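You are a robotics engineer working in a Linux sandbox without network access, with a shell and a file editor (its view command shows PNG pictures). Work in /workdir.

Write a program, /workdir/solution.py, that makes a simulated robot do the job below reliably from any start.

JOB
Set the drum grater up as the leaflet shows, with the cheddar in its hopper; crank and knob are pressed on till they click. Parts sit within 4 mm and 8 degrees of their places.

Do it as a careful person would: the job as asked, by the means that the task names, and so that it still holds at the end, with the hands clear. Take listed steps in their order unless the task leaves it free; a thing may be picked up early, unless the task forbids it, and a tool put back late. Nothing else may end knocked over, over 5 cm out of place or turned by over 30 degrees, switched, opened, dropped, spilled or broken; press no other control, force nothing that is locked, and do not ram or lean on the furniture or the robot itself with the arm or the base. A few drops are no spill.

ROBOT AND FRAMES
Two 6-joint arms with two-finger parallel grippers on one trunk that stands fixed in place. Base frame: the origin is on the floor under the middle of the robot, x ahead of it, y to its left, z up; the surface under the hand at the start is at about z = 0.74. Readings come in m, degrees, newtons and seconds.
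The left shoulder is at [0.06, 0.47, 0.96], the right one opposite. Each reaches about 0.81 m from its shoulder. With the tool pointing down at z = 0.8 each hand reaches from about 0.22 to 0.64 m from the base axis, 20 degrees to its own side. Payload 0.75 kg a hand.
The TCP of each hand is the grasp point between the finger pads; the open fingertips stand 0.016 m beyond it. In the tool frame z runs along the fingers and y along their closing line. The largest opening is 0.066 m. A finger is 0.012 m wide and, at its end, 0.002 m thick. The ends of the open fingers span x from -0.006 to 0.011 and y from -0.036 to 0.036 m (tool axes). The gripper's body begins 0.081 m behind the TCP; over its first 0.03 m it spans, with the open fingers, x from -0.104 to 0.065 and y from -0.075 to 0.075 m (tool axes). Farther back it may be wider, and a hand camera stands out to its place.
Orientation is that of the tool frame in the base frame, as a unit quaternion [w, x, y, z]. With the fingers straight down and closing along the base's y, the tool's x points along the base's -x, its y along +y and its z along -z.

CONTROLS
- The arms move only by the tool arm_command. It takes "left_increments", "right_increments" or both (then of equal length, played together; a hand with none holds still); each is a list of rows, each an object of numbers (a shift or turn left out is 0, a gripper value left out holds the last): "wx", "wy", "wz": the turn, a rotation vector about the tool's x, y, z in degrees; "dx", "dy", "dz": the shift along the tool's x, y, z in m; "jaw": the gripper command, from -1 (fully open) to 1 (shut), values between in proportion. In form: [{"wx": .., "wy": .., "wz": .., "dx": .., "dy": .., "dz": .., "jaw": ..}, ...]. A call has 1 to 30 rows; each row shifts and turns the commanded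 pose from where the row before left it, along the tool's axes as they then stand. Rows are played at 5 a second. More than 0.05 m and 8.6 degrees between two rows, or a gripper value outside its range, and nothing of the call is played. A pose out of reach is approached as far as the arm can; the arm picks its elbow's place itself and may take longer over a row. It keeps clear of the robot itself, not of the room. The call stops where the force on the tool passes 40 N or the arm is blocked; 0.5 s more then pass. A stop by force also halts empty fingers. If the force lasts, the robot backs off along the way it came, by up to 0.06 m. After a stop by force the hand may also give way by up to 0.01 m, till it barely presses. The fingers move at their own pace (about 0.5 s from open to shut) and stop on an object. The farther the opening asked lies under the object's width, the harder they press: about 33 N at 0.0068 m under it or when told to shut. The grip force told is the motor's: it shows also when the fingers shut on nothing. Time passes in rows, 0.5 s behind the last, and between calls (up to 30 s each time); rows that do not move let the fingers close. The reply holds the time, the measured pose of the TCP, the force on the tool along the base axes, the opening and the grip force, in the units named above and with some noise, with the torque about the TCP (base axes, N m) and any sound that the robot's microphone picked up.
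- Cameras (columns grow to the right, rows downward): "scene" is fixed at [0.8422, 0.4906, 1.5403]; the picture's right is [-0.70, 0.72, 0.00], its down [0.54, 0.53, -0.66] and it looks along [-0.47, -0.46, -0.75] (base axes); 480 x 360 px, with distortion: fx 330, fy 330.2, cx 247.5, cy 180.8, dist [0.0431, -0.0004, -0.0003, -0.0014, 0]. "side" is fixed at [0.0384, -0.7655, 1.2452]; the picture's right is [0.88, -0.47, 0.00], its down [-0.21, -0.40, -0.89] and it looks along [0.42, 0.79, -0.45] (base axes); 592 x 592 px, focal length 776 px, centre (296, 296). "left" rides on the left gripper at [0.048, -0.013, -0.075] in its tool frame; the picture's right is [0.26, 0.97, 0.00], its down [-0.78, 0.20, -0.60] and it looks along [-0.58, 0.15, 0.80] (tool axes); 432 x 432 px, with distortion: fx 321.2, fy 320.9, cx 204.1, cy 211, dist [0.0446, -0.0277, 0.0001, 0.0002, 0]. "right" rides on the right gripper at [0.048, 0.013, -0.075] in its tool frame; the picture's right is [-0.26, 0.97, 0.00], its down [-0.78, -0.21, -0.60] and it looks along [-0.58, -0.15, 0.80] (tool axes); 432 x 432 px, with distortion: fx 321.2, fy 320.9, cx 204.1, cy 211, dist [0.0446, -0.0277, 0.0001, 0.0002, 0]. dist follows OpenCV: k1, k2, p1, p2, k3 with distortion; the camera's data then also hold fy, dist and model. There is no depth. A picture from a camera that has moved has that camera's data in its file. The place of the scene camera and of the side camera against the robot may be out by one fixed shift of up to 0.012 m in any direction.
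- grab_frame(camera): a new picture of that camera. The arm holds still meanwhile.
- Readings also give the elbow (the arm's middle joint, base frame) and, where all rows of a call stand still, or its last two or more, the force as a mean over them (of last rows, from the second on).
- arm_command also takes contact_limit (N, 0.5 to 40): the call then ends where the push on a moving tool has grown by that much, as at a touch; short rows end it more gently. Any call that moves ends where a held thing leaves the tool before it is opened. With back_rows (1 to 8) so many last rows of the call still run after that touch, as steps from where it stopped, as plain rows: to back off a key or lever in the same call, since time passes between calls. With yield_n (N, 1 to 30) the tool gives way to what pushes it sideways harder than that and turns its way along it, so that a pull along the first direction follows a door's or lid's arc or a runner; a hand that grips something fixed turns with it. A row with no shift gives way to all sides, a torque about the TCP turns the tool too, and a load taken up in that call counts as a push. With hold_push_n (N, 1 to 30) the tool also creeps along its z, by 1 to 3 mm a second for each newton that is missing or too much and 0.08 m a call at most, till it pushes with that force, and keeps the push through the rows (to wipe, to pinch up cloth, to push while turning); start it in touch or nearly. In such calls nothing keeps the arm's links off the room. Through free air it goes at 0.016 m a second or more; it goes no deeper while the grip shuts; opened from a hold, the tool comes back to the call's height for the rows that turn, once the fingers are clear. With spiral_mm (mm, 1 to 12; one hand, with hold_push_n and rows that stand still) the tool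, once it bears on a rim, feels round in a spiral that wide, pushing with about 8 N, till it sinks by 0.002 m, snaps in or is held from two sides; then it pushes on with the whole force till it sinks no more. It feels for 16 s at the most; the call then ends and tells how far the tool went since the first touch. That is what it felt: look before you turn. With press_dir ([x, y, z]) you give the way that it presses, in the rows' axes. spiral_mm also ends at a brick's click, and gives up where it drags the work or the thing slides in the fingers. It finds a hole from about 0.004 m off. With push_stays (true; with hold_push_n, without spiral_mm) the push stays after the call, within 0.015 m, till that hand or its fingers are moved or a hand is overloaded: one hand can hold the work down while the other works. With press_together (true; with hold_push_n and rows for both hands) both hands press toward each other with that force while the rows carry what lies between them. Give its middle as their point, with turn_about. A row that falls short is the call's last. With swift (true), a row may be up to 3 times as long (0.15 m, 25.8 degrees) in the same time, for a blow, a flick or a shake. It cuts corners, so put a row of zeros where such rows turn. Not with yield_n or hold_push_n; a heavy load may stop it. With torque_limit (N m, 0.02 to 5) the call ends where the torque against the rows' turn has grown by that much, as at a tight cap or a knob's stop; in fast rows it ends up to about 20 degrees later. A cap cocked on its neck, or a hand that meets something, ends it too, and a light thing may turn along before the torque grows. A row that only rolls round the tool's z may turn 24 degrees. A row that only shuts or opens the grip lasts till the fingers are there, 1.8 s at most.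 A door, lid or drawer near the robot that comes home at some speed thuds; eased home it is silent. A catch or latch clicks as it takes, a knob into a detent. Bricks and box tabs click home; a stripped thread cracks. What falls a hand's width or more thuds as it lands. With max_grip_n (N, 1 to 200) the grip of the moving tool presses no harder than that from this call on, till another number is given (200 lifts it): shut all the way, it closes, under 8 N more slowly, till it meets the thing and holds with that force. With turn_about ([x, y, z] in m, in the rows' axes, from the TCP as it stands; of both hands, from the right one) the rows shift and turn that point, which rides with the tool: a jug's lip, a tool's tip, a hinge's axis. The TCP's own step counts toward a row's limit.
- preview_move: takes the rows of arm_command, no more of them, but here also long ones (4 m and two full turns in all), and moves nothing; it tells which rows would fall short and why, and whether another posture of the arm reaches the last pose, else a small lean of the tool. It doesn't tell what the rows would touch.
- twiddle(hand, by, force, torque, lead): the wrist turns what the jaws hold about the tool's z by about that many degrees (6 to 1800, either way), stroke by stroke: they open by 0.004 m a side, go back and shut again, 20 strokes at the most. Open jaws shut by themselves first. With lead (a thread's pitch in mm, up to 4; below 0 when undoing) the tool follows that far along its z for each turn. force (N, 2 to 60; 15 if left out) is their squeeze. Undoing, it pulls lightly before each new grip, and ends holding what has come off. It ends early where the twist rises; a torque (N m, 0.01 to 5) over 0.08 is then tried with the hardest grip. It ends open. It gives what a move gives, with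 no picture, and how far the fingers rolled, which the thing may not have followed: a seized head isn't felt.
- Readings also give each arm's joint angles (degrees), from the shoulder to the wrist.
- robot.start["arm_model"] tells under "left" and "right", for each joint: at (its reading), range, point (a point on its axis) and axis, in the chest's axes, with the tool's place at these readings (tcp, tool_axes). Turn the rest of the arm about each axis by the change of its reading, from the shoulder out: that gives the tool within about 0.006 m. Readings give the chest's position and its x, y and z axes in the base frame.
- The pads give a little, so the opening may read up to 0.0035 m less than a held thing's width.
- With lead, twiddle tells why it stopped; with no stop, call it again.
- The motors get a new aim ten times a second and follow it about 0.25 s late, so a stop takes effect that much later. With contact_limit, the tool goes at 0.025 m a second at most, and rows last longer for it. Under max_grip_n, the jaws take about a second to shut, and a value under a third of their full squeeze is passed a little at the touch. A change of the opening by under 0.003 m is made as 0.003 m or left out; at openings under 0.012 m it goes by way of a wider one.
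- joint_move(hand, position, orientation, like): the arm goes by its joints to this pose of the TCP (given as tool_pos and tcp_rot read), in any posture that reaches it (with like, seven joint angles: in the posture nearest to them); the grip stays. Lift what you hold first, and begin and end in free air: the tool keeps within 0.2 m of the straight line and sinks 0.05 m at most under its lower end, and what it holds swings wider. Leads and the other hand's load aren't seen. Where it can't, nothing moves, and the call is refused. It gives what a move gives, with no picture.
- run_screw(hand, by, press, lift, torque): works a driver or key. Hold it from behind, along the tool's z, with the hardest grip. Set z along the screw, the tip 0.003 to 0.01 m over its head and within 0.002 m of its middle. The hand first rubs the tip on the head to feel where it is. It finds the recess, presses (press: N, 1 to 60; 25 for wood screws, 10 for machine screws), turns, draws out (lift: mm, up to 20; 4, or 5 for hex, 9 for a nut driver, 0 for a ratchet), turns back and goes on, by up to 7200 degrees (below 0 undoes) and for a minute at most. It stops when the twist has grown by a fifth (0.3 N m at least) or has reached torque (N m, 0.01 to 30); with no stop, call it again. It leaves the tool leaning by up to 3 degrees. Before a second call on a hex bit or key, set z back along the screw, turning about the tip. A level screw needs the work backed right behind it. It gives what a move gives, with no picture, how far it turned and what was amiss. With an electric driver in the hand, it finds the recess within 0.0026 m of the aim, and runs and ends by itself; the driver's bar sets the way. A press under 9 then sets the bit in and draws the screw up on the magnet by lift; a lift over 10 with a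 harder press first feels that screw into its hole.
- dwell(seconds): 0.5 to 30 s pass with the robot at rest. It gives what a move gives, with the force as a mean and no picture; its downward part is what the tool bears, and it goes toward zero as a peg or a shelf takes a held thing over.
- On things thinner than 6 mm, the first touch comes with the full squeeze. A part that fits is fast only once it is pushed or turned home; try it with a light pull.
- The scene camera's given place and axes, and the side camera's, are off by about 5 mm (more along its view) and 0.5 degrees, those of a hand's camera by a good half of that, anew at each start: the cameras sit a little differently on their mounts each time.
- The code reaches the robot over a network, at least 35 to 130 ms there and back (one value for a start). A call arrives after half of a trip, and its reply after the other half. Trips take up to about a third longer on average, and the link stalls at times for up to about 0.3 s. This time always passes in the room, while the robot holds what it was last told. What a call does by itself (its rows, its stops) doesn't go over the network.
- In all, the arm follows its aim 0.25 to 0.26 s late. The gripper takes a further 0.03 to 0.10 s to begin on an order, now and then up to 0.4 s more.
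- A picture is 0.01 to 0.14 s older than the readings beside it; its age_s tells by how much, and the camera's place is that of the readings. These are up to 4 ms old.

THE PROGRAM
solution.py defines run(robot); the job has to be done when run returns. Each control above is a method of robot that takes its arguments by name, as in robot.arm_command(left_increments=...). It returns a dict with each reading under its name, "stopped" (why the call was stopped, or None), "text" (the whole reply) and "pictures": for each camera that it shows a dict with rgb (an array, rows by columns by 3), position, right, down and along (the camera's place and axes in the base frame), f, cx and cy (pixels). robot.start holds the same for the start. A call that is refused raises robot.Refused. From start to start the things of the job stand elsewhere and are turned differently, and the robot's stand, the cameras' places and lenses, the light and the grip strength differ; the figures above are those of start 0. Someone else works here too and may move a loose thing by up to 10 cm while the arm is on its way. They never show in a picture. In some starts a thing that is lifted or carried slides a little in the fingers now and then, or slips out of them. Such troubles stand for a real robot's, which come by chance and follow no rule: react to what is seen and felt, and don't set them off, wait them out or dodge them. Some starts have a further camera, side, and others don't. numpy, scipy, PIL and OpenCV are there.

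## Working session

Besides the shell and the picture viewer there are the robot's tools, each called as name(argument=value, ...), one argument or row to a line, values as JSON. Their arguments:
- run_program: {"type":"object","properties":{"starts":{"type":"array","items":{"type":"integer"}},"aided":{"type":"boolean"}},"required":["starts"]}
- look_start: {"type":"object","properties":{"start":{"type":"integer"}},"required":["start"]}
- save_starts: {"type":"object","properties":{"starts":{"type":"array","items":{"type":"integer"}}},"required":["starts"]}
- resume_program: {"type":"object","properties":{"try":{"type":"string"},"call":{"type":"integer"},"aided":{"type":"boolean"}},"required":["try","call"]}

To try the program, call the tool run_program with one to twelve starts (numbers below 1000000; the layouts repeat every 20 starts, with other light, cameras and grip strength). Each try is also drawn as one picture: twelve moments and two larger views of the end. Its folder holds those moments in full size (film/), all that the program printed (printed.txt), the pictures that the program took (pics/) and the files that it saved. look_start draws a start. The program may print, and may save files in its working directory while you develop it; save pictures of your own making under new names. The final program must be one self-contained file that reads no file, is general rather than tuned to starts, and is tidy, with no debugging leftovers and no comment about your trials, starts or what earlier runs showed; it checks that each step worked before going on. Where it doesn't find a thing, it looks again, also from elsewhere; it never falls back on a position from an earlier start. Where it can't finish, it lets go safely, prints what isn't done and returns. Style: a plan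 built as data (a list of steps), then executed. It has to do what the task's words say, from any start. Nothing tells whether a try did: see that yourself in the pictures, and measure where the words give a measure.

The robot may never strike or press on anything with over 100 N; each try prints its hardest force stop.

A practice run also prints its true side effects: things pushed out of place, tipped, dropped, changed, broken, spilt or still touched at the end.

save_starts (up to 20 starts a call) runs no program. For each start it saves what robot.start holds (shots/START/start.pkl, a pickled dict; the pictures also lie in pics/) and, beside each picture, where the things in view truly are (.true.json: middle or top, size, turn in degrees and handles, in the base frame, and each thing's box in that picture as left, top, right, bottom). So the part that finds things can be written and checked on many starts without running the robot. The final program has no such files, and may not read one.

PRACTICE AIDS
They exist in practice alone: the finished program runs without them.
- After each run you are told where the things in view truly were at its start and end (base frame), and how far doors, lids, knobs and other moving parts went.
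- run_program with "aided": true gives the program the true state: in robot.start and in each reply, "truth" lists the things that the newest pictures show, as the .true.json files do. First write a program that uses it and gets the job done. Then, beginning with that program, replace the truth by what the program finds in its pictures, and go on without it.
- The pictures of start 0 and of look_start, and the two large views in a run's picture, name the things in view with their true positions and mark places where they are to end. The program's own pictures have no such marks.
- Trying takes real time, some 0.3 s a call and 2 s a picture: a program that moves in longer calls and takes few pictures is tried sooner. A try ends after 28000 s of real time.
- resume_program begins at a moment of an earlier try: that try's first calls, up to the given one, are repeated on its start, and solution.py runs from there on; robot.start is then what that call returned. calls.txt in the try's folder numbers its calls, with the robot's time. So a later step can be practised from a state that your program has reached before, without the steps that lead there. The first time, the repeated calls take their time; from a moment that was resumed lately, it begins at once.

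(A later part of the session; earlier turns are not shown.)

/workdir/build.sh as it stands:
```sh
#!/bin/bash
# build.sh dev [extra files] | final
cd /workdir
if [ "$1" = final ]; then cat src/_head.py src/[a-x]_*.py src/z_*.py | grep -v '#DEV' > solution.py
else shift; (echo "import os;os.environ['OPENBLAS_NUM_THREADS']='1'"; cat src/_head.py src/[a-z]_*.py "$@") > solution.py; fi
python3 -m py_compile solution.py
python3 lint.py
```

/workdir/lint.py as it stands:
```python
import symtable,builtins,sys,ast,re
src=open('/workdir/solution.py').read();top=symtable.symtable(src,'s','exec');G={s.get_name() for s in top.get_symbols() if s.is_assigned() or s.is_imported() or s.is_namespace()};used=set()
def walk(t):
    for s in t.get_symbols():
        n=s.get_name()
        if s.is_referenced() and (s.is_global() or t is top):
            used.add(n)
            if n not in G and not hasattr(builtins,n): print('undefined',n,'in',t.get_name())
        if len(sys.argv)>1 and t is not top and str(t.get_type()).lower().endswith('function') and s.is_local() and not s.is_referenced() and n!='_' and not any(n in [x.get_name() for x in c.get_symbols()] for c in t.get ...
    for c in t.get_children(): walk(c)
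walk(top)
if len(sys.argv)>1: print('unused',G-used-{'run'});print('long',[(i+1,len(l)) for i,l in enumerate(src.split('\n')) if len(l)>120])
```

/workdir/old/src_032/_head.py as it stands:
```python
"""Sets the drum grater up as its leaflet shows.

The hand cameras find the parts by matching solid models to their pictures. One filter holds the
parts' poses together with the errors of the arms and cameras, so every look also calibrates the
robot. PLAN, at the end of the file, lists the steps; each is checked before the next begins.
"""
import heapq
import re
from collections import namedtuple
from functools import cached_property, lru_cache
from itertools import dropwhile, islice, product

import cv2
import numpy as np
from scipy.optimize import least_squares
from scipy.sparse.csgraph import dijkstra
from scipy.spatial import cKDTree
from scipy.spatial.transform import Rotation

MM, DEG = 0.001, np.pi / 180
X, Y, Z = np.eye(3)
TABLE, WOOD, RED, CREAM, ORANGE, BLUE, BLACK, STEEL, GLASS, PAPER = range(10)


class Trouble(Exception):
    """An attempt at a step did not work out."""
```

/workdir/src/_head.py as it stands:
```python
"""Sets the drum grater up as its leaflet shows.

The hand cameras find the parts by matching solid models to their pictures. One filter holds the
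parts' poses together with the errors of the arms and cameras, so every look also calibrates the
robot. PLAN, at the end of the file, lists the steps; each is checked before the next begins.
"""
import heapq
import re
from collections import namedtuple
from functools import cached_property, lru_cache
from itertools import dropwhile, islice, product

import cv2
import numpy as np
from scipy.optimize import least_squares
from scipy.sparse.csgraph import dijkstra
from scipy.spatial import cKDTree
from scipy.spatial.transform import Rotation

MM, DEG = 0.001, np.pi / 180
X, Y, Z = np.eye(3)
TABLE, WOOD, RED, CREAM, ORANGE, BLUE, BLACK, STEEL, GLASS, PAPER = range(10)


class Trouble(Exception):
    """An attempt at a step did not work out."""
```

```bash
cd /workdir && ./build.sh final && python3 lint2.py; wc solution.py src/*; grep -n "say(\|DEV\|dev_\|truth\|open(" solution.py | head -20
```

```text
defs []
attrs set()
globals set()
imports []
  2530  15649 125343 solution.py
    27    138    897 src/_head.py
   304   1707  13307 src/a_geom.py
    77    545   4226 src/b_models.py
    65    506   3344 src/c_kin.py
   142    741   6364 src/d_belief.py
   252   1866  14218 src/e_vision.py
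   280   1794  15422 src/f_find.py
   206   1269  10698 src/g_rig.py
   180   1168   9477 src/h_plan.py
   186   1423  10775 src/i_grasp.py
   241   1528  12500 src/j_see.py
   132    672   5626 src/k_hand.py
    85    556   4273 src/l_base.py
   297   1682  13947 src/m_fit.py
    72    324   5402 src/y_dev.py
   105    450   3989 src/z_main.py
  5181  32018 259808 total
```

run_program(
  starts=[100,101,102,103,104,105,106,107],
)

```text
start 100: the program ran to its end; ended at 853 s after 403 calls; force stops 0; side effects: none; picture: runs/033_start100/film.png
truly, at the start (base frame, m): grater base middle [0.431, 0.005, 0.757], turned 2.0 degrees; grater post middle [0.423, -0.15, 0.791], turned -3.0 degrees; grater barrel middle [0.423, 0.248, 0.798], turned 9.0 degrees; grating drum middle [0.339, 0.355, 0.779], turned 83.0 degrees; grater hopper middle [0.469, -0.297, 0.778], turned -128.0 degrees; cheddar block middle [0.344, -0.359, 0.773], turned -72.0 degrees; grater pusher middle [0.402, -0.36, 0.782], turned -72.0 degrees; small blue bowl middle [0.507, 0.361, 0.775], turned 145.0 degrees; grater crank middle [0.333, -0.182, 0.764], turned 6.0 degrees; grater knob middle [0.329, -0.264, 0.764], turned 6.0 degrees; prep board middle [0.396, -0.265, 0.746], turned -84.0 degrees; prep board middle [0.391, 0.3, 0.75], turned -97.0 degrees; grater leaflet middle [0.667, 0.063, 0.873], turned -85.0 degrees
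truly, at the end (base frame, m): grater base middle [0.374, 0.035, 0.757], turned -85.0 degrees; grater post middle [0.378, -0.005, 0.791], turned -175.0 degrees; grater barrel middle [0.378, -0.008, 0.86], turned -85.0 degrees; grating drum middle [0.379, -0.008, 0.863], turned 49.0 degrees; grater hopper middle [0.378, -0.004, 0.922], turned 95.0 degrees; cheddar block middle [0.378, -0.003, 0.909], turned -175.0 degrees; grater pusher middle [0.377, -0.004, 0.96], turned -175.0 degrees; small blue bowl middle [0.371, 0.072, 0.775], turned -119.0 degrees; grater crank middle [0.384, -0.064, 0.832], turned 25.0 degrees; grater knob middle [0.385, -0.075, 0.801], turned 5.0 degrees; prep board middle [0.391, 0.3, 0.75], turned -97.0 degrees; prep board middle [0.396, -0.265, 0.746], turned -84.0 degrees
The grater is set up.

start 101: the program ran to its end; ended at 953 s after 469 calls; force stops 0; side effects: none; picture: runs/033_start101/film.png
truly, at the start (base frame, m): grater base middle [0.488, 0.068, 0.757], turned -25.0 degrees; grater post middle [0.596, -0.075, 0.76], turned -12.0 degrees; grater barrel middle [0.394, 0.267, 0.798], turned 104.0 degrees; grating drum middle [0.411, 0.404, 0.779], turned 74.0 degrees; grater hopper middle [0.556, -0.202, 0.778], turned 104.0 degrees; cheddar block middle [0.393, -0.275, 0.773], turned -96.0 degrees; grater pusher middle [0.452, -0.268, 0.782], turned -98.0 degrees; small blue bowl middle [0.545, 0.315, 0.775], turned -143.0 degrees; grater crank middle [0.392, -0.125, 0.764], turned 3.0 degrees; grater knob middle [0.383, -0.207, 0.764], turned 3.0 degrees; prep board middle [0.45, -0.212, 0.746], turned -87.0 degrees; prep board middle [0.453, 0.342, 0.75], turned -106.0 degrees; grater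 leaflet middle [0.725, 0.055, 0.873], turned -90.0 degrees
truly, at the end (base frame, m): grater base middle [0.389, 0.032, 0.757], turned -91.0 degrees; grater post middle [0.388, -0.008, 0.791], turned 89.0 degrees; grater barrel middle [0.388, -0.012, 0.86], turned -90.0 degrees; grating drum middle [0.388, -0.012, 0.863], turned 177.0 degrees; grater hopper middle [0.388, -0.008, 0.922], turned -180.0 degrees; cheddar block middle [0.388, -0.007, 0.909], turned 179.0 degrees; grater pusher middle [0.387, -0.008, 0.96], turned 90.0 degrees; small blue bowl middle [0.389, 0.069, 0.775], turned 179.0 degrees; grater crank middle [0.388, -0.067, 0.832], turned 176.0 degrees; grater knob middle [0.387, -0.079, 0.801], turned 0.0 degrees; prep board middle [0.453, 0.342, 0.75], turned -106.0 degrees
The grater is set up.

start 102: the program ran to its end; ended at 1000 s after 492 calls; force stops 0; side effects: none; picture: runs/033_start102/film.png
truly, at the start (base frame, m): grater base middle [0.464, 0.001, 0.757], turned 114.0 degrees; grater post middle [0.329, -0.398, 0.791], turned 10.0 degrees; grater barrel middle [0.408, 0.212, 0.798], turned -22.0 degrees; grating drum middle [0.364, 0.353, 0.779], turned 84.0 degrees; grater hopper middle [0.489, -0.289, 0.778], turned -16.0 degrees; cheddar block middle [0.559, -0.359, 0.756], turned -96.0 degrees; grater pusher middle [0.405, -0.313, 0.782], turned -164.0 degrees; small blue bowl middle [0.479, 0.356, 0.775], turned -96.0 degrees; grater crank middle [0.329, -0.191, 0.764], turned 7.0 degrees; grater knob middle [0.326, -0.274, 0.764], turned 7.0 degrees; prep board middle [0.392, -0.275, 0.746], turned -83.0 degrees; prep board middle [0.417, 0.3, 0.75], turned -96.0 degrees; grater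 leaflet middle [0.666, -0.041, 0.873], turned -89.0 degrees
truly, at the end (base frame, m): grater base middle [0.389, 0.024, 0.757], turned -84.0 degrees; grater post middle [0.393, -0.016, 0.791], turned -85.0 degrees; grater barrel middle [0.394, -0.02, 0.86], turned -85.0 degrees; grating drum middle [0.394, -0.02, 0.863], turned -177.0 degrees; grater hopper middle [0.394, -0.016, 0.922], turned -85.0 degrees; cheddar block middle [0.393, -0.016, 0.909], turned 95.0 degrees; grater pusher middle [0.392, -0.015, 0.96], turned 95.0 degrees; small blue bowl middle [0.386, 0.061, 0.775], turned 39.0 degrees; grater crank middle [0.398, -0.075, 0.832], turned -177.0 degrees; grater knob middle [0.398, -0.087, 0.801], turned 8.0 degrees; prep board middle [0.417, 0.3, 0.75], turned -96.0 degrees; prep board middle [0.392, -0.275, 0.746], turned -83.0 degrees
The grater is set up.

start 103: the program ran to its end; ended at 893 s after 456 calls; force stops 0; side effects: none; picture: runs/033_start103/film.png
truly, at the start (base frame, m): grater base middle [0.533, -0.054, 0.757], turned -91.0 degrees; grater post middle [0.423, -0.448, 0.791], turned 127.0 degrees; grater barrel middle [0.421, 0.112, 0.798], turned -48.0 degrees; grating drum middle [0.411, 0.248, 0.779], turned 90.0 degrees; grater hopper middle [0.554, -0.422, 0.778], turned -117.0 degrees; cheddar block middle [0.363, -0.374, 0.773], turned 132.0 degrees; grater pusher middle [0.462, -0.348, 0.782], turned -72.0 degrees; small blue bowl middle [0.539, 0.24, 0.775], turned 175.0 degrees; grater crank middle [0.42, -0.226, 0.764], turned -5.0 degrees; grater knob middle [0.401, -0.306, 0.764], turned -5.0 degrees; prep board middle [0.466, -0.32, 0.746], turned -95.0 degrees; prep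 board middle [0.469, 0.2, 0.75], turned -90.0 degrees; grater leaflet middle [0.718, -0.015, 0.873], turned -87.0 degrees
truly, at the end (base frame, m): grater base middle [0.397, -0.051, 0.757], turned -88.0 degrees; grater post middle [0.399, -0.091, 0.791], turned -90.0 degrees; grater barrel middle [0.399, -0.095, 0.86], turned -91.0 degrees; grating drum middle [0.399, -0.095, 0.863], turned 1.0 degrees; grater hopper middle [0.399, -0.091, 0.922], turned -1.0 degrees; cheddar block middle [0.4, -0.091, 0.909], turned 89.0 degrees; grater pusher middle [0.4, -0.092, 0.96], turned 89.0 degrees; small blue bowl middle [0.397, -0.014, 0.775], turned 145.0 degrees; grater crank middle [0.399, -0.151, 0.832], turned 1.0 degrees; grater knob middle [0.4, -0.162, 0.801], turned -1.0 degrees; prep board middle [0.466, -0.32, 0.746], turned -95.0 degrees
Trouble: the arm stopped: out of reach
The grater is set up.

start 104: the program ran to its end; ended at 1203 s after 568 calls; force stops 0; side effects: none; picture: runs/033_start104/film.png
truly, at the start (base frame, m): grater base middle [0.415, 0.054, 0.757], turned 89.0 degrees; grater post middle [0.437, -0.096, 0.791], turned -36.0 degrees; grater barrel middle [0.299, 0.28, 0.798], turned -101.0 degrees; grating drum middle [0.297, 0.434, 0.779], turned 83.0 degrees; grater hopper middle [0.454, -0.237, 0.778], turned 18.0 degrees; cheddar block middle [0.355, -0.218, 0.773], turned 173.0 degrees; grater pusher middle [0.323, -0.302, 0.782], turned 36.0 degrees; small blue bowl middle [0.446, 0.338, 0.775], turned 127.0 degrees; grater crank middle [0.296, -0.126, 0.764], turned 0.0 degrees; grater knob middle [0.282, -0.208, 0.764], turned 0.0 degrees; prep board middle [0.348, -0.217, 0.746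], turned -90.0 degrees; grater leaflet middle [0.622, 0.001, 0.873], turned -85.0 degrees; prep board middle [0.349, 0.379, 0.75], turned -97.0 degrees
truly, at the end (base frame, m): grater base middle [0.388, 0.028, 0.757], turned -92.0 degrees; grater post middle [0.388, -0.012, 0.791], turned -2.0 degrees; grater barrel middle [0.388, -0.016, 0.86], turned -92.0 degrees; grating drum middle [0.388, -0.016, 0.863], turned 146.0 degrees; grater hopper middle [0.388, -0.011, 0.922], turned 178.0 degrees; cheddar block middle [0.387, -0.01, 0.909], turned 88.0 degrees; grater pusher middle [0.388, -0.011, 0.96], turned -92.0 degrees; small blue bowl middle [0.39, 0.066, 0.775], turned -128.0 degrees; grater crank middle [0.385, -0.071, 0.832], turned 159.0 degrees; grater knob middle [0.385, -0.083, 0.801], turned -2.0 degrees; prep board middle [0.349, 0.379, 0.75], turned -97.0 degrees; prep board middle [0.349, -0.217, 0.746], turned -90.0 degrees
Trouble: the way is out of reach
The grater is set up.

start 105: the program ran to its end; ended at 943 s after 458 calls; force stops 0; side effects: none; picture: runs/033_start105/film.png
truly, at the start (base frame, m): grater base middle [0.506, 0.056, 0.757], turned -89.0 degrees; grater post middle [0.478, -0.121, 0.791], turned -80.0 degrees; grater barrel middle [0.442, 0.279, 0.798], turned 105.0 degrees; grating drum middle [0.421, 0.427, 0.779], turned 76.0 degrees; grater hopper middle [0.588, -0.227, 0.771], turned 60.0 degrees; cheddar block middle [0.355, -0.284, 0.773], turned 162.0 degrees; grater pusher middle [0.523, -0.303, 0.782], turned -52.0 degrees; small blue bowl middle [0.552, 0.239, 0.775], turned -108.0 degrees; grater crank middle [0.382, -0.137, 0.764], turned 4.0 degrees; grater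 knob middle [0.375, -0.219, 0.764], turned 4.0 degrees; prep board middle [0.441, -0.223, 0.746], turned -86.0 degrees; prep board middle [0.466, 0.366, 0.75], turned -104.0 degrees; grater leaflet middle [0.724, 0.055, 0.873], turned -90.0 degrees
truly, at the end (base frame, m): grater base middle [0.393, 0.031, 0.757], turned -96.0 degrees; grater post middle [0.389, -0.009, 0.791], turned -7.0 degrees; grater barrel middle [0.389, -0.013, 0.86], turned -95.0 degrees; grating drum middle [0.389, -0.013, 0.863], turned 167.0 degrees; grater hopper middle [0.389, -0.008, 0.922], turned 175.0 degrees; cheddar block middle [0.39, -0.008, 0.909], turned -4.0 degrees; grater pusher middle [0.391, -0.008, 0.96], turned -95.0 degrees; small blue bowl middle [0.399, 0.068, 0.775], turned -174.0 degrees; grater crank middle [0.383, -0.068, 0.832], turned 163.0 degrees; grater knob middle [0.382, -0.08, 0.801], turned -5.0 degrees; prep board middle [0.466, 0.366, 0.75], turned -104.0 degrees; prep board middle [0.441, -0.223, 0.746], turned -86.0 degrees
Trouble: the grater is no longer as it was
The grater is set up.

start 106: the program ran to its end; ended at 1058 s after 487 calls; force stops 0; side effects: none; picture: runs/033_start106/film.png
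truly, at the start (base frame, m): grater base middle [0.424, 0.051, 0.757], turned -70.0 degrees; grater post middle [0.381, -0.351, 0.791], turned -129.0 degrees; grater barrel middle [0.354, 0.246, 0.798], turned 142.0 degrees; grating drum middle [0.308, 0.368, 0.779], turned 90.0 degrees; grater hopper middle [0.524, -0.227, 0.763], turned -93.0 degrees; cheddar block middle [0.505, -0.331, 0.756], turned -30.0 degrees; grater pusher middle [0.343, -0.278, 0.782], turned 178.0 degrees; small blue bowl middle [0.421, 0.436, 0.775], turned 25.0 degrees; grater crank middle [0.296, -0.127, 0.764], turned 0.0 degrees; grater knob middle [0.283, -0.209, 0.764], turned 0.0 degrees; prep board middle [0.349, -0.217, 0.746], turned -90.0 degrees; prep board middle [0.366, 0.32, 0.75], turned -90.0 degrees; grater leaflet middle [0.624, 0.055, 0.873], turned -90.0 degrees
truly, at the end (base frame, m): grater base middle [0.387, 0.032, 0.757], turned -91.0 degrees; grater post middle [0.387, -0.007, 0.791], turned 89.0 degrees; grater barrel middle [0.387, -0.011, 0.86], turned -91.0 degrees; grating drum middle [0.387, -0.011, 0.863], turned 0.0 degrees; grater hopper middle [0.502, 0.219, 0.766], turned -180.0 degrees; cheddar block middle [0.388, -0.007, 0.909], turned 0.0 degrees; grater pusher middle [0.39, -0.005, 0.96], turned 90.0 degrees; small blue bowl middle [0.388, 0.07, 0.775], turned 140.0 degrees; grater crank middle [0.388, -0.067, 0.832], turned 0.0 degrees; grater knob middle [0.389, -0.079, 0.801], turned -1.0 degrees; prep board middle [0.366, 0.32, 0.75], turned -90.0 degrees; prep board middle [0.349, -0.217, 0.746], turned -90.0 degrees
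Trouble: the base is no longer where it was
Trouble: the arm stopped: stopped in row 7 (right hand): the held thing left the tool; the commanded pose is now the measured one
Trouble: the grater is no longer as it was
Trouble: the grater is no longer as it was
Trouble: the grater is no longer as it was
The grater is set up.

start 107: the program ran to its end; ended at 936 s after 447 calls; force stops 0; side effects: none; picture: runs/033_start107/film.png
truly, at the start (base frame, m): grater base middle [0.427, 0.137, 0.757], turned -46.0 degrees; grater post middle [0.483, -0.042, 0.791], turned -22.0 degrees; grater barrel middle [0.489, 0.332, 0.798], turned 101.0 degrees; grating drum middle [0.346, 0.467, 0.779], turned 87.0 degrees; grater hopper middle [0.414, -0.125, 0.778], turned -119.0 degrees; cheddar block middle [0.319, -0.22, 0.773], turned 49.0 degrees; grater pusher middle [0.57, -0.207, 0.761], turned 51.0 degrees; small blue bowl middle [0.513, 0.502, 0.775], turned 13.0 degrees; grater crank middle [0.346, -0.027, 0.764], turned 0.0 degrees; grater knob middle [0.333, -0.109, 0.764], turned 0.0 degrees; prep board middle [0.399, -0.117, 0.746], turned -90.0 degrees; prep board middle [0.401, 0.416, 0.75], turned -93.0 degrees; grater leaflet middle [0.671, 0.088, 0.873], turned -87.0 degrees
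truly, at the end (base frame, m): grater base middle [0.389, 0.134, 0.757], turned -88.0 degrees; grater post middle [0.391, 0.094, 0.791], turned -89.0 degrees; grater barrel middle [0.391, 0.09, 0.86], turned -88.0 degrees; grating drum middle [0.391, 0.09, 0.863], turned 5.0 degrees; grater hopper middle [0.391, 0.094, 0.922], turned 1.0 degrees; cheddar block middle [0.392, 0.095, 0.909], turned 1.0 degrees; grater pusher middle [0.391, 0.094, 0.96], turned -179.0 degrees; small blue bowl middle [0.388, 0.171, 0.775], turned -30.0 degrees; grater crank middle [0.393, 0.034, 0.832], turned 6.0 degrees; grater knob middle [0.394, 0.023, 0.801], turned 2.0 degrees; prep board middle [0.401, 0.416, 0.75], turned -93.0 degrees
The grater is set up.
```

View /workdir/runs/033_start106/film.png

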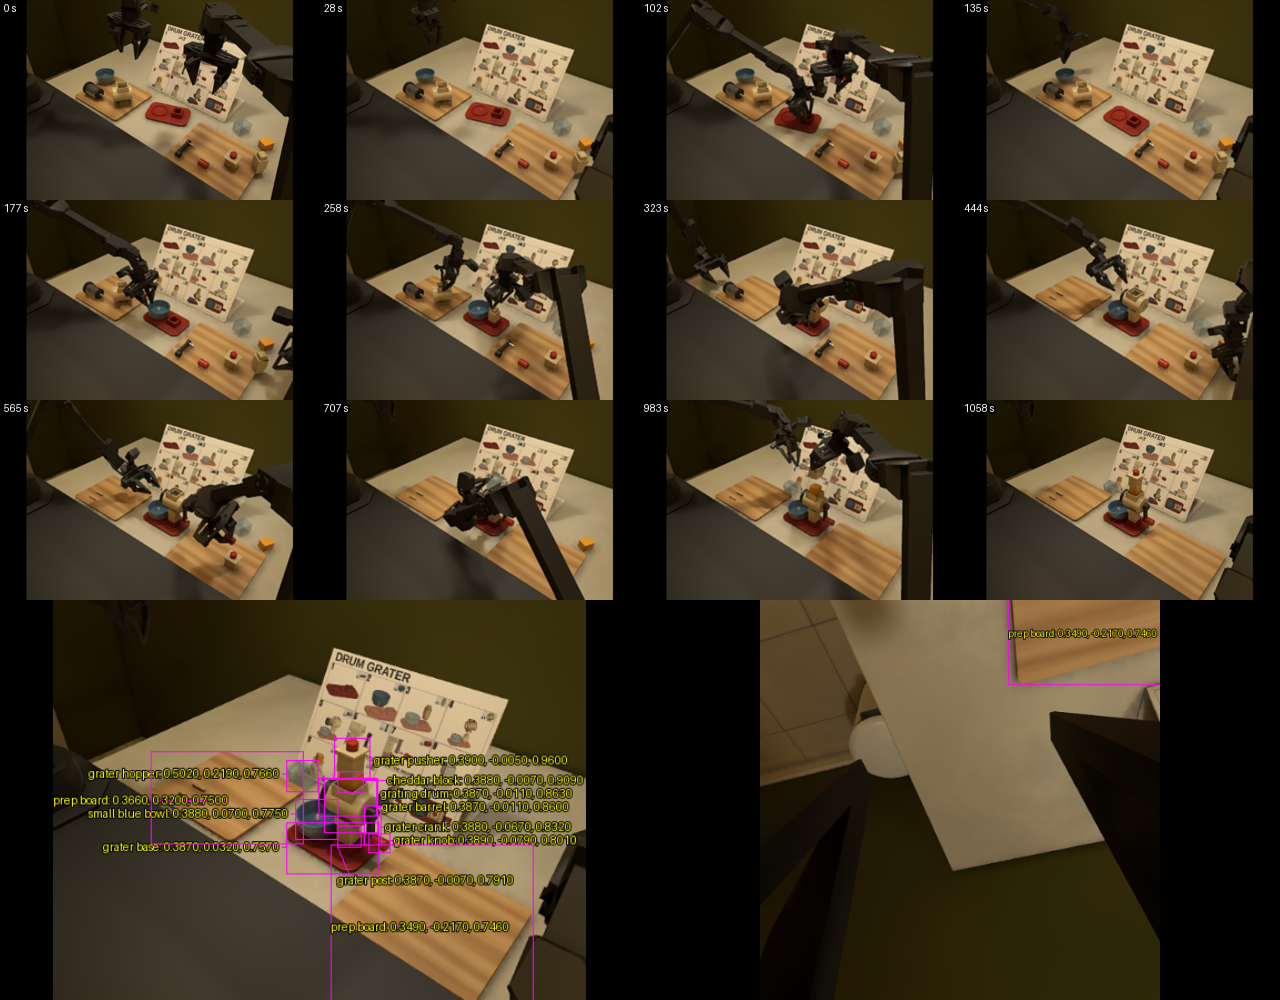

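```bash
cd /workdir && cat src/z_main.py src/d_belief.py; ls runs/033_start106; wc -l runs/033_start106/calls.txt
```

```text
# ---------------------------------------------------------------- the plan

Step = namedtuple('Step', 'words part do done')


def looked_over(rig, subject):
    return subject in rig.checked


def in_seat(rig, name):
    return seated(rig.belief, name)


def pressed_on(rig, name):
    return name in rig.clicked and seated(rig.belief, name)


def hangs_plumb(rig, name):
    return name in rig.checked and abs(knob_spot(rig.belief)[1]) < 3.8 * MM


PLAN = [
    Step('look the table over', 'table', survey, looked_over),
    Step('stand the base as the leaflet shows it', 'base', place_base, base_placed),
    Step('set the bowl in the ring of the base', 'bowl', fit, in_seat),
    Step('stand the post in the socket', 'post', fit, in_seat),
    Step('set the barrel on the post', 'barrel', fit, in_seat),
    Step('slide the drum into the barrel', 'drum', fit, in_seat),
    Step('slide the crank onto the shaft', 'crank', slide_on, in_seat),
    Step('press the crank on till it clicks', 'crank', press_crank, pressed_on),
    Step('slide the knob onto the pin', 'knob', slide_on, in_seat),
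    Step('press the knob on till it clicks', 'knob', press_knob, pressed_on),
    Step('let the crank hang straight down', 'crank', true_crank, hangs_plumb),
    Step('set the hopper in the barrel', 'hopper', fit, in_seat),
    Step('put the cheddar into the hopper', 'cheddar', fit, in_seat),
    Step('set the pusher on the cheddar', 'pusher', fit, in_seat),
    Step('look the grater over', 'grater', look_over, looked_over),
]
ATTEMPTS = 8


def recover(rig):
    """Takes the push out of the arms, notes what has fallen, and draws empty hands back."""
    belief = rig.belief
    rig.relax(*SIDES)
    for side, arm in rig.arms.items():
        if not belief.load(side) or has_slipped(rig, side):
            if Room(belief, side).margin_at(arm.q, arm.gap) < 0.012:
                draw_back(rig, side)


def attempt(rig, action, *details):
    """Tries something; if it does not work out, says why and gets the robot clear."""
    try:
        action(rig, *details)
    except (Trouble, rig.robot.Refused, LookupError, ValueError) as trouble:
        print(f'Trouble: {trouble}')
        say('TROUBLE', DEV['calls'], trouble, '' if isinstance(trouble, Trouble) else __import__('traceback').format_exc())  #DEV
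        if action is not recover:
            attempt(rig, recover)


def clear_doubt(rig, name):
    """Looks after a thing that was not seen where it should be."""
    say('doubt', name)  #DEV
    if rig.belief.carrier(name):
        put_aside(rig, name)
    elif seated(rig.belief, name):
        find_slab(rig, 'base')
        for part in reversed(rig.belief.lineage(name)):
            if seated(rig.belief, part):
                confirm(rig, part)
    else:
        (find_slab if name in SLABS else locate)(rig, name)


def withdraw(rig):
    """Sets down what the hands still hold, and takes them clear of the table."""
    for side, put_down in product(SIDES, (put_aside, put_aside, let_go)):
        if rig.belief.load(side):
            attempt(rig, put_down, rig.belief.load(side))
    for side in (*SIDES, *SIDES):
        if not rig.arms[side].is_home():
            attempt(rig, travel, side, HOME)


def open_steps(rig):
    """The plan from the first step on that does not hold."""
    return list(dropwhile(lambda step: step.done(rig, step.part), PLAN))


def run(robot):
    rig, tries = Rig(robot), []
    dev_load(rig)  #DEV
    while (steps := open_steps(rig)) and tries.count(steps[0]) < ATTEMPTS:
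        dev_save(rig, steps[0].part)  #DEV
        tries.append(steps[0])
        for name in filter(lambda name: name in rig.doubtful, SHAPES):
            attempt(rig, clear_doubt, name)
        if steps == open_steps(rig):
            attempt(rig, steps[0].do, steps[0].part)
    dev_save(rig, 'end')  #DEV
    withdraw(rig)
    dev_score(rig)  #DEV
    print('Not done: ' + '; '.join(step.words for step in steps) if steps else 'The grater is set up.')
# ---------------------------------------------------------------- what is known

Stance = namedtuple('Stance', 'q gap play')


class Belief:
    """A Kalman filter over a tree of poses.

    A thing hangs on the room (parent None), on a hand or on another thing. Each arm brings the
    errors of its stand, its joints and its camera mount, and some play that is new in every posture.
    """

    def __init__(self):
        self.names, self.parent, self.value, self.cov = [], {}, {}, np.zeros((0, 0))
        self.stances, self.table, self.cradle = {}, np.array([[0.14, -0.9], [0.95, 0.9]]), np.zeros(2)
        self.missed = []
        for side in SIDES:
            self.add((side, 'stand'), shift(*SHOULDER[side]), spread(4, 0.3))
            self.add((side, 'joints'), np.zeros(6), np.radians([0.5, 0.6, 0.8, 2, 2, 2]))
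            self.add((side, 'mount'), MOUNT[side], spread((1.6, 1.6, 3.8), 0.25))

    def __contains__(self, name):
        return name in self.value

    @property
    def things(self):
        return [name for name in self.names if name in SHAPES]

    def over_table(self, points, margin=0.0):
        return np.all((points[..., :2] > self.table[0] + margin) & (points[..., :2] < self.table[1] - margin), -1)

    def span(self, name):
        first = 6 * self.names.index(name)
        return slice(first, first + 6)

    def add(self, name, value, sigma, parent=None):
        self.drop(name)
        self.names.append(name)
        self.parent[name], self.value[name] = parent, value
        self.cov = np.pad(self.cov, (0, 6))
        self.cov[-6:, -6:] = np.diag(sigma ** 2)

    def drop(self, name):
        if name in self:
            self.cov = np.delete(np.delete(self.cov, self.span(name), 0), self.span(name), 1)
            self.names.remove(name)
            del self.value[name], self.parent[name]

    def locate(self, name, stances=None):
        """The true pose of a thing, tool or camera, and how it twists with the filter's state."""
        stances = stances or self.stances
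        if name is None:
            return np.eye(4), np.zeros((6, len(self.cov)))
        if name in SIDES:
            q, _, play = stances[name]
            q = q + self.value[name, 'joints']
            stand, A = self.locate((name, 'stand'), stances)
            stand = stand @ shift(*-SHOULDER[name])
            T = stand @ forward(name, q) @ self.value.get(play, np.eye(4))
            A[:, self.span((name, 'joints'))] = adjoint(stand) @ jacobian(name, q, np.zeros(3))
            if play in self:
                A[:, self.span(play)] = adjoint(T)
            return T, A
        T, A = self.locate(name[0] if name[1] == 'mount' else self.parent[name], stances)
        T = T @ self.value[name]
        A[:, self.span(name)] = adjoint(T)
        return T, A

    def pose(self, name, stances=None):
        return self.locate(name, stances)[0]

    def tool_at(self, side, q):
        """Where the tool truly is at these joint readings."""
        return self.value[side, 'stand'] @ shift(*-SHOULDER[side]) @ forward(side, q + self.value[side, 'joints'])

    def joints_for(self, side, T):
        """The joint readings at which the tool truly is at T."""
        return inverse(side, shift(*SHOULDER[side]) @ inv(self.value[side, 'stand']) @ T) - self.value[side, 'joints']

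    def lineage(self, name):
        """A thing and all that it rides on."""
        return [name] + (self.lineage(self.parent[name]) if self.parent.get(name) else [])

    def carrier(self, name):
        """The hand that a thing rides with, or None."""
        return next((side for side in SIDES if side in self.lineage(name)), None)

    def load(self, side):
        """The thing that a hand holds, or None."""
        return next((name for name in self.things if self.parent[name] == side), None)

    def relabel(self, name, twin):
        """Turns a part's frame by one of its symmetries."""
        change = np.eye(len(self.cov))
        change[self.span(name), self.span(name)] = adjoint(inv(twin))
        self.value[name], self.cov = self.value[name] @ twin, change @ self.cov @ change.T

    def hang(self, name, parent):
        """Hangs a thing on another parent where it is, with all that is known of it."""
        (T, A), (U, B) = self.locate(name), self.locate(parent)
        change = np.eye(len(self.cov))
        change[self.span(name)] = adjoint(inv(T)) @ (A - B)
        self.cov = change @ self.cov @ change.T
        self.parent[name], self.value[name] = parent, inv(U) @ T

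    def loosen(self, name, sigma, where=None):
        """The thing may have moved by sigma along and about the axes of a frame (its own middle by default)."""
        A = adjoint(shift(*SHAPES[name].middle) if where is None else inv(self.pose(name)) @ where)
        self.cov[self.span(name), self.span(name)] += A @ np.diag(sigma ** 2) @ A.T

    def tie(self, name, goal, where, sigma, against=None):
        """The thing is known to lie at the goal, to within sigma along and about the axes of a frame."""
        (T, A), (_, B) = self.locate(name), self.locate(against)
        rows = adjoint(inv(where)) @ (A - B) / sigma[:, None]
        miss = delta(inv(where) @ goal @ inv(T) @ where, np.eye(4)) / sigma
        self.sharpen(rows.T @ rows)
        self.correct(self.cov @ rows.T @ miss)

    def doubt(self, name, against, where, stances=None):
        """The covariance of one pose against another, in the axes of a frame."""
        A = adjoint(inv(where)) @ (self.locate(name, stances)[1] - self.locate(against, stances)[1])
        return A @ self.cov @ A.T

    def sharpen(self, information):
        cov = np.linalg.solve(np.eye(len(self.cov)) + self.cov @ information, self.cov)
        self.cov = (cov + cov.T) / 2

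    def correct(self, step):
        for name, d in zip(self.names, step.reshape(-1, 6)):
            value = self.value[name]
            self.value[name] = value + d if value.ndim == 1 else value @ nudged(np.eye(4), d)

    def copy(self):
        twin = Belief()
        twin.names, twin.parent, twin.value = list(self.names), dict(self.parent), dict(self.value)
        twin.cov, twin.stances, twin.table = self.cov.copy(), dict(self.stances), self.table
        return twin

    def adopt(self, twin):
        self.names, self.parent, self.value, self.cov = twin.names, twin.parent, twin.value, twin.cov


calls.txt
film
film.png
pics
printed.txt
solution.py
487 runs/033_start106/calls.txt
```

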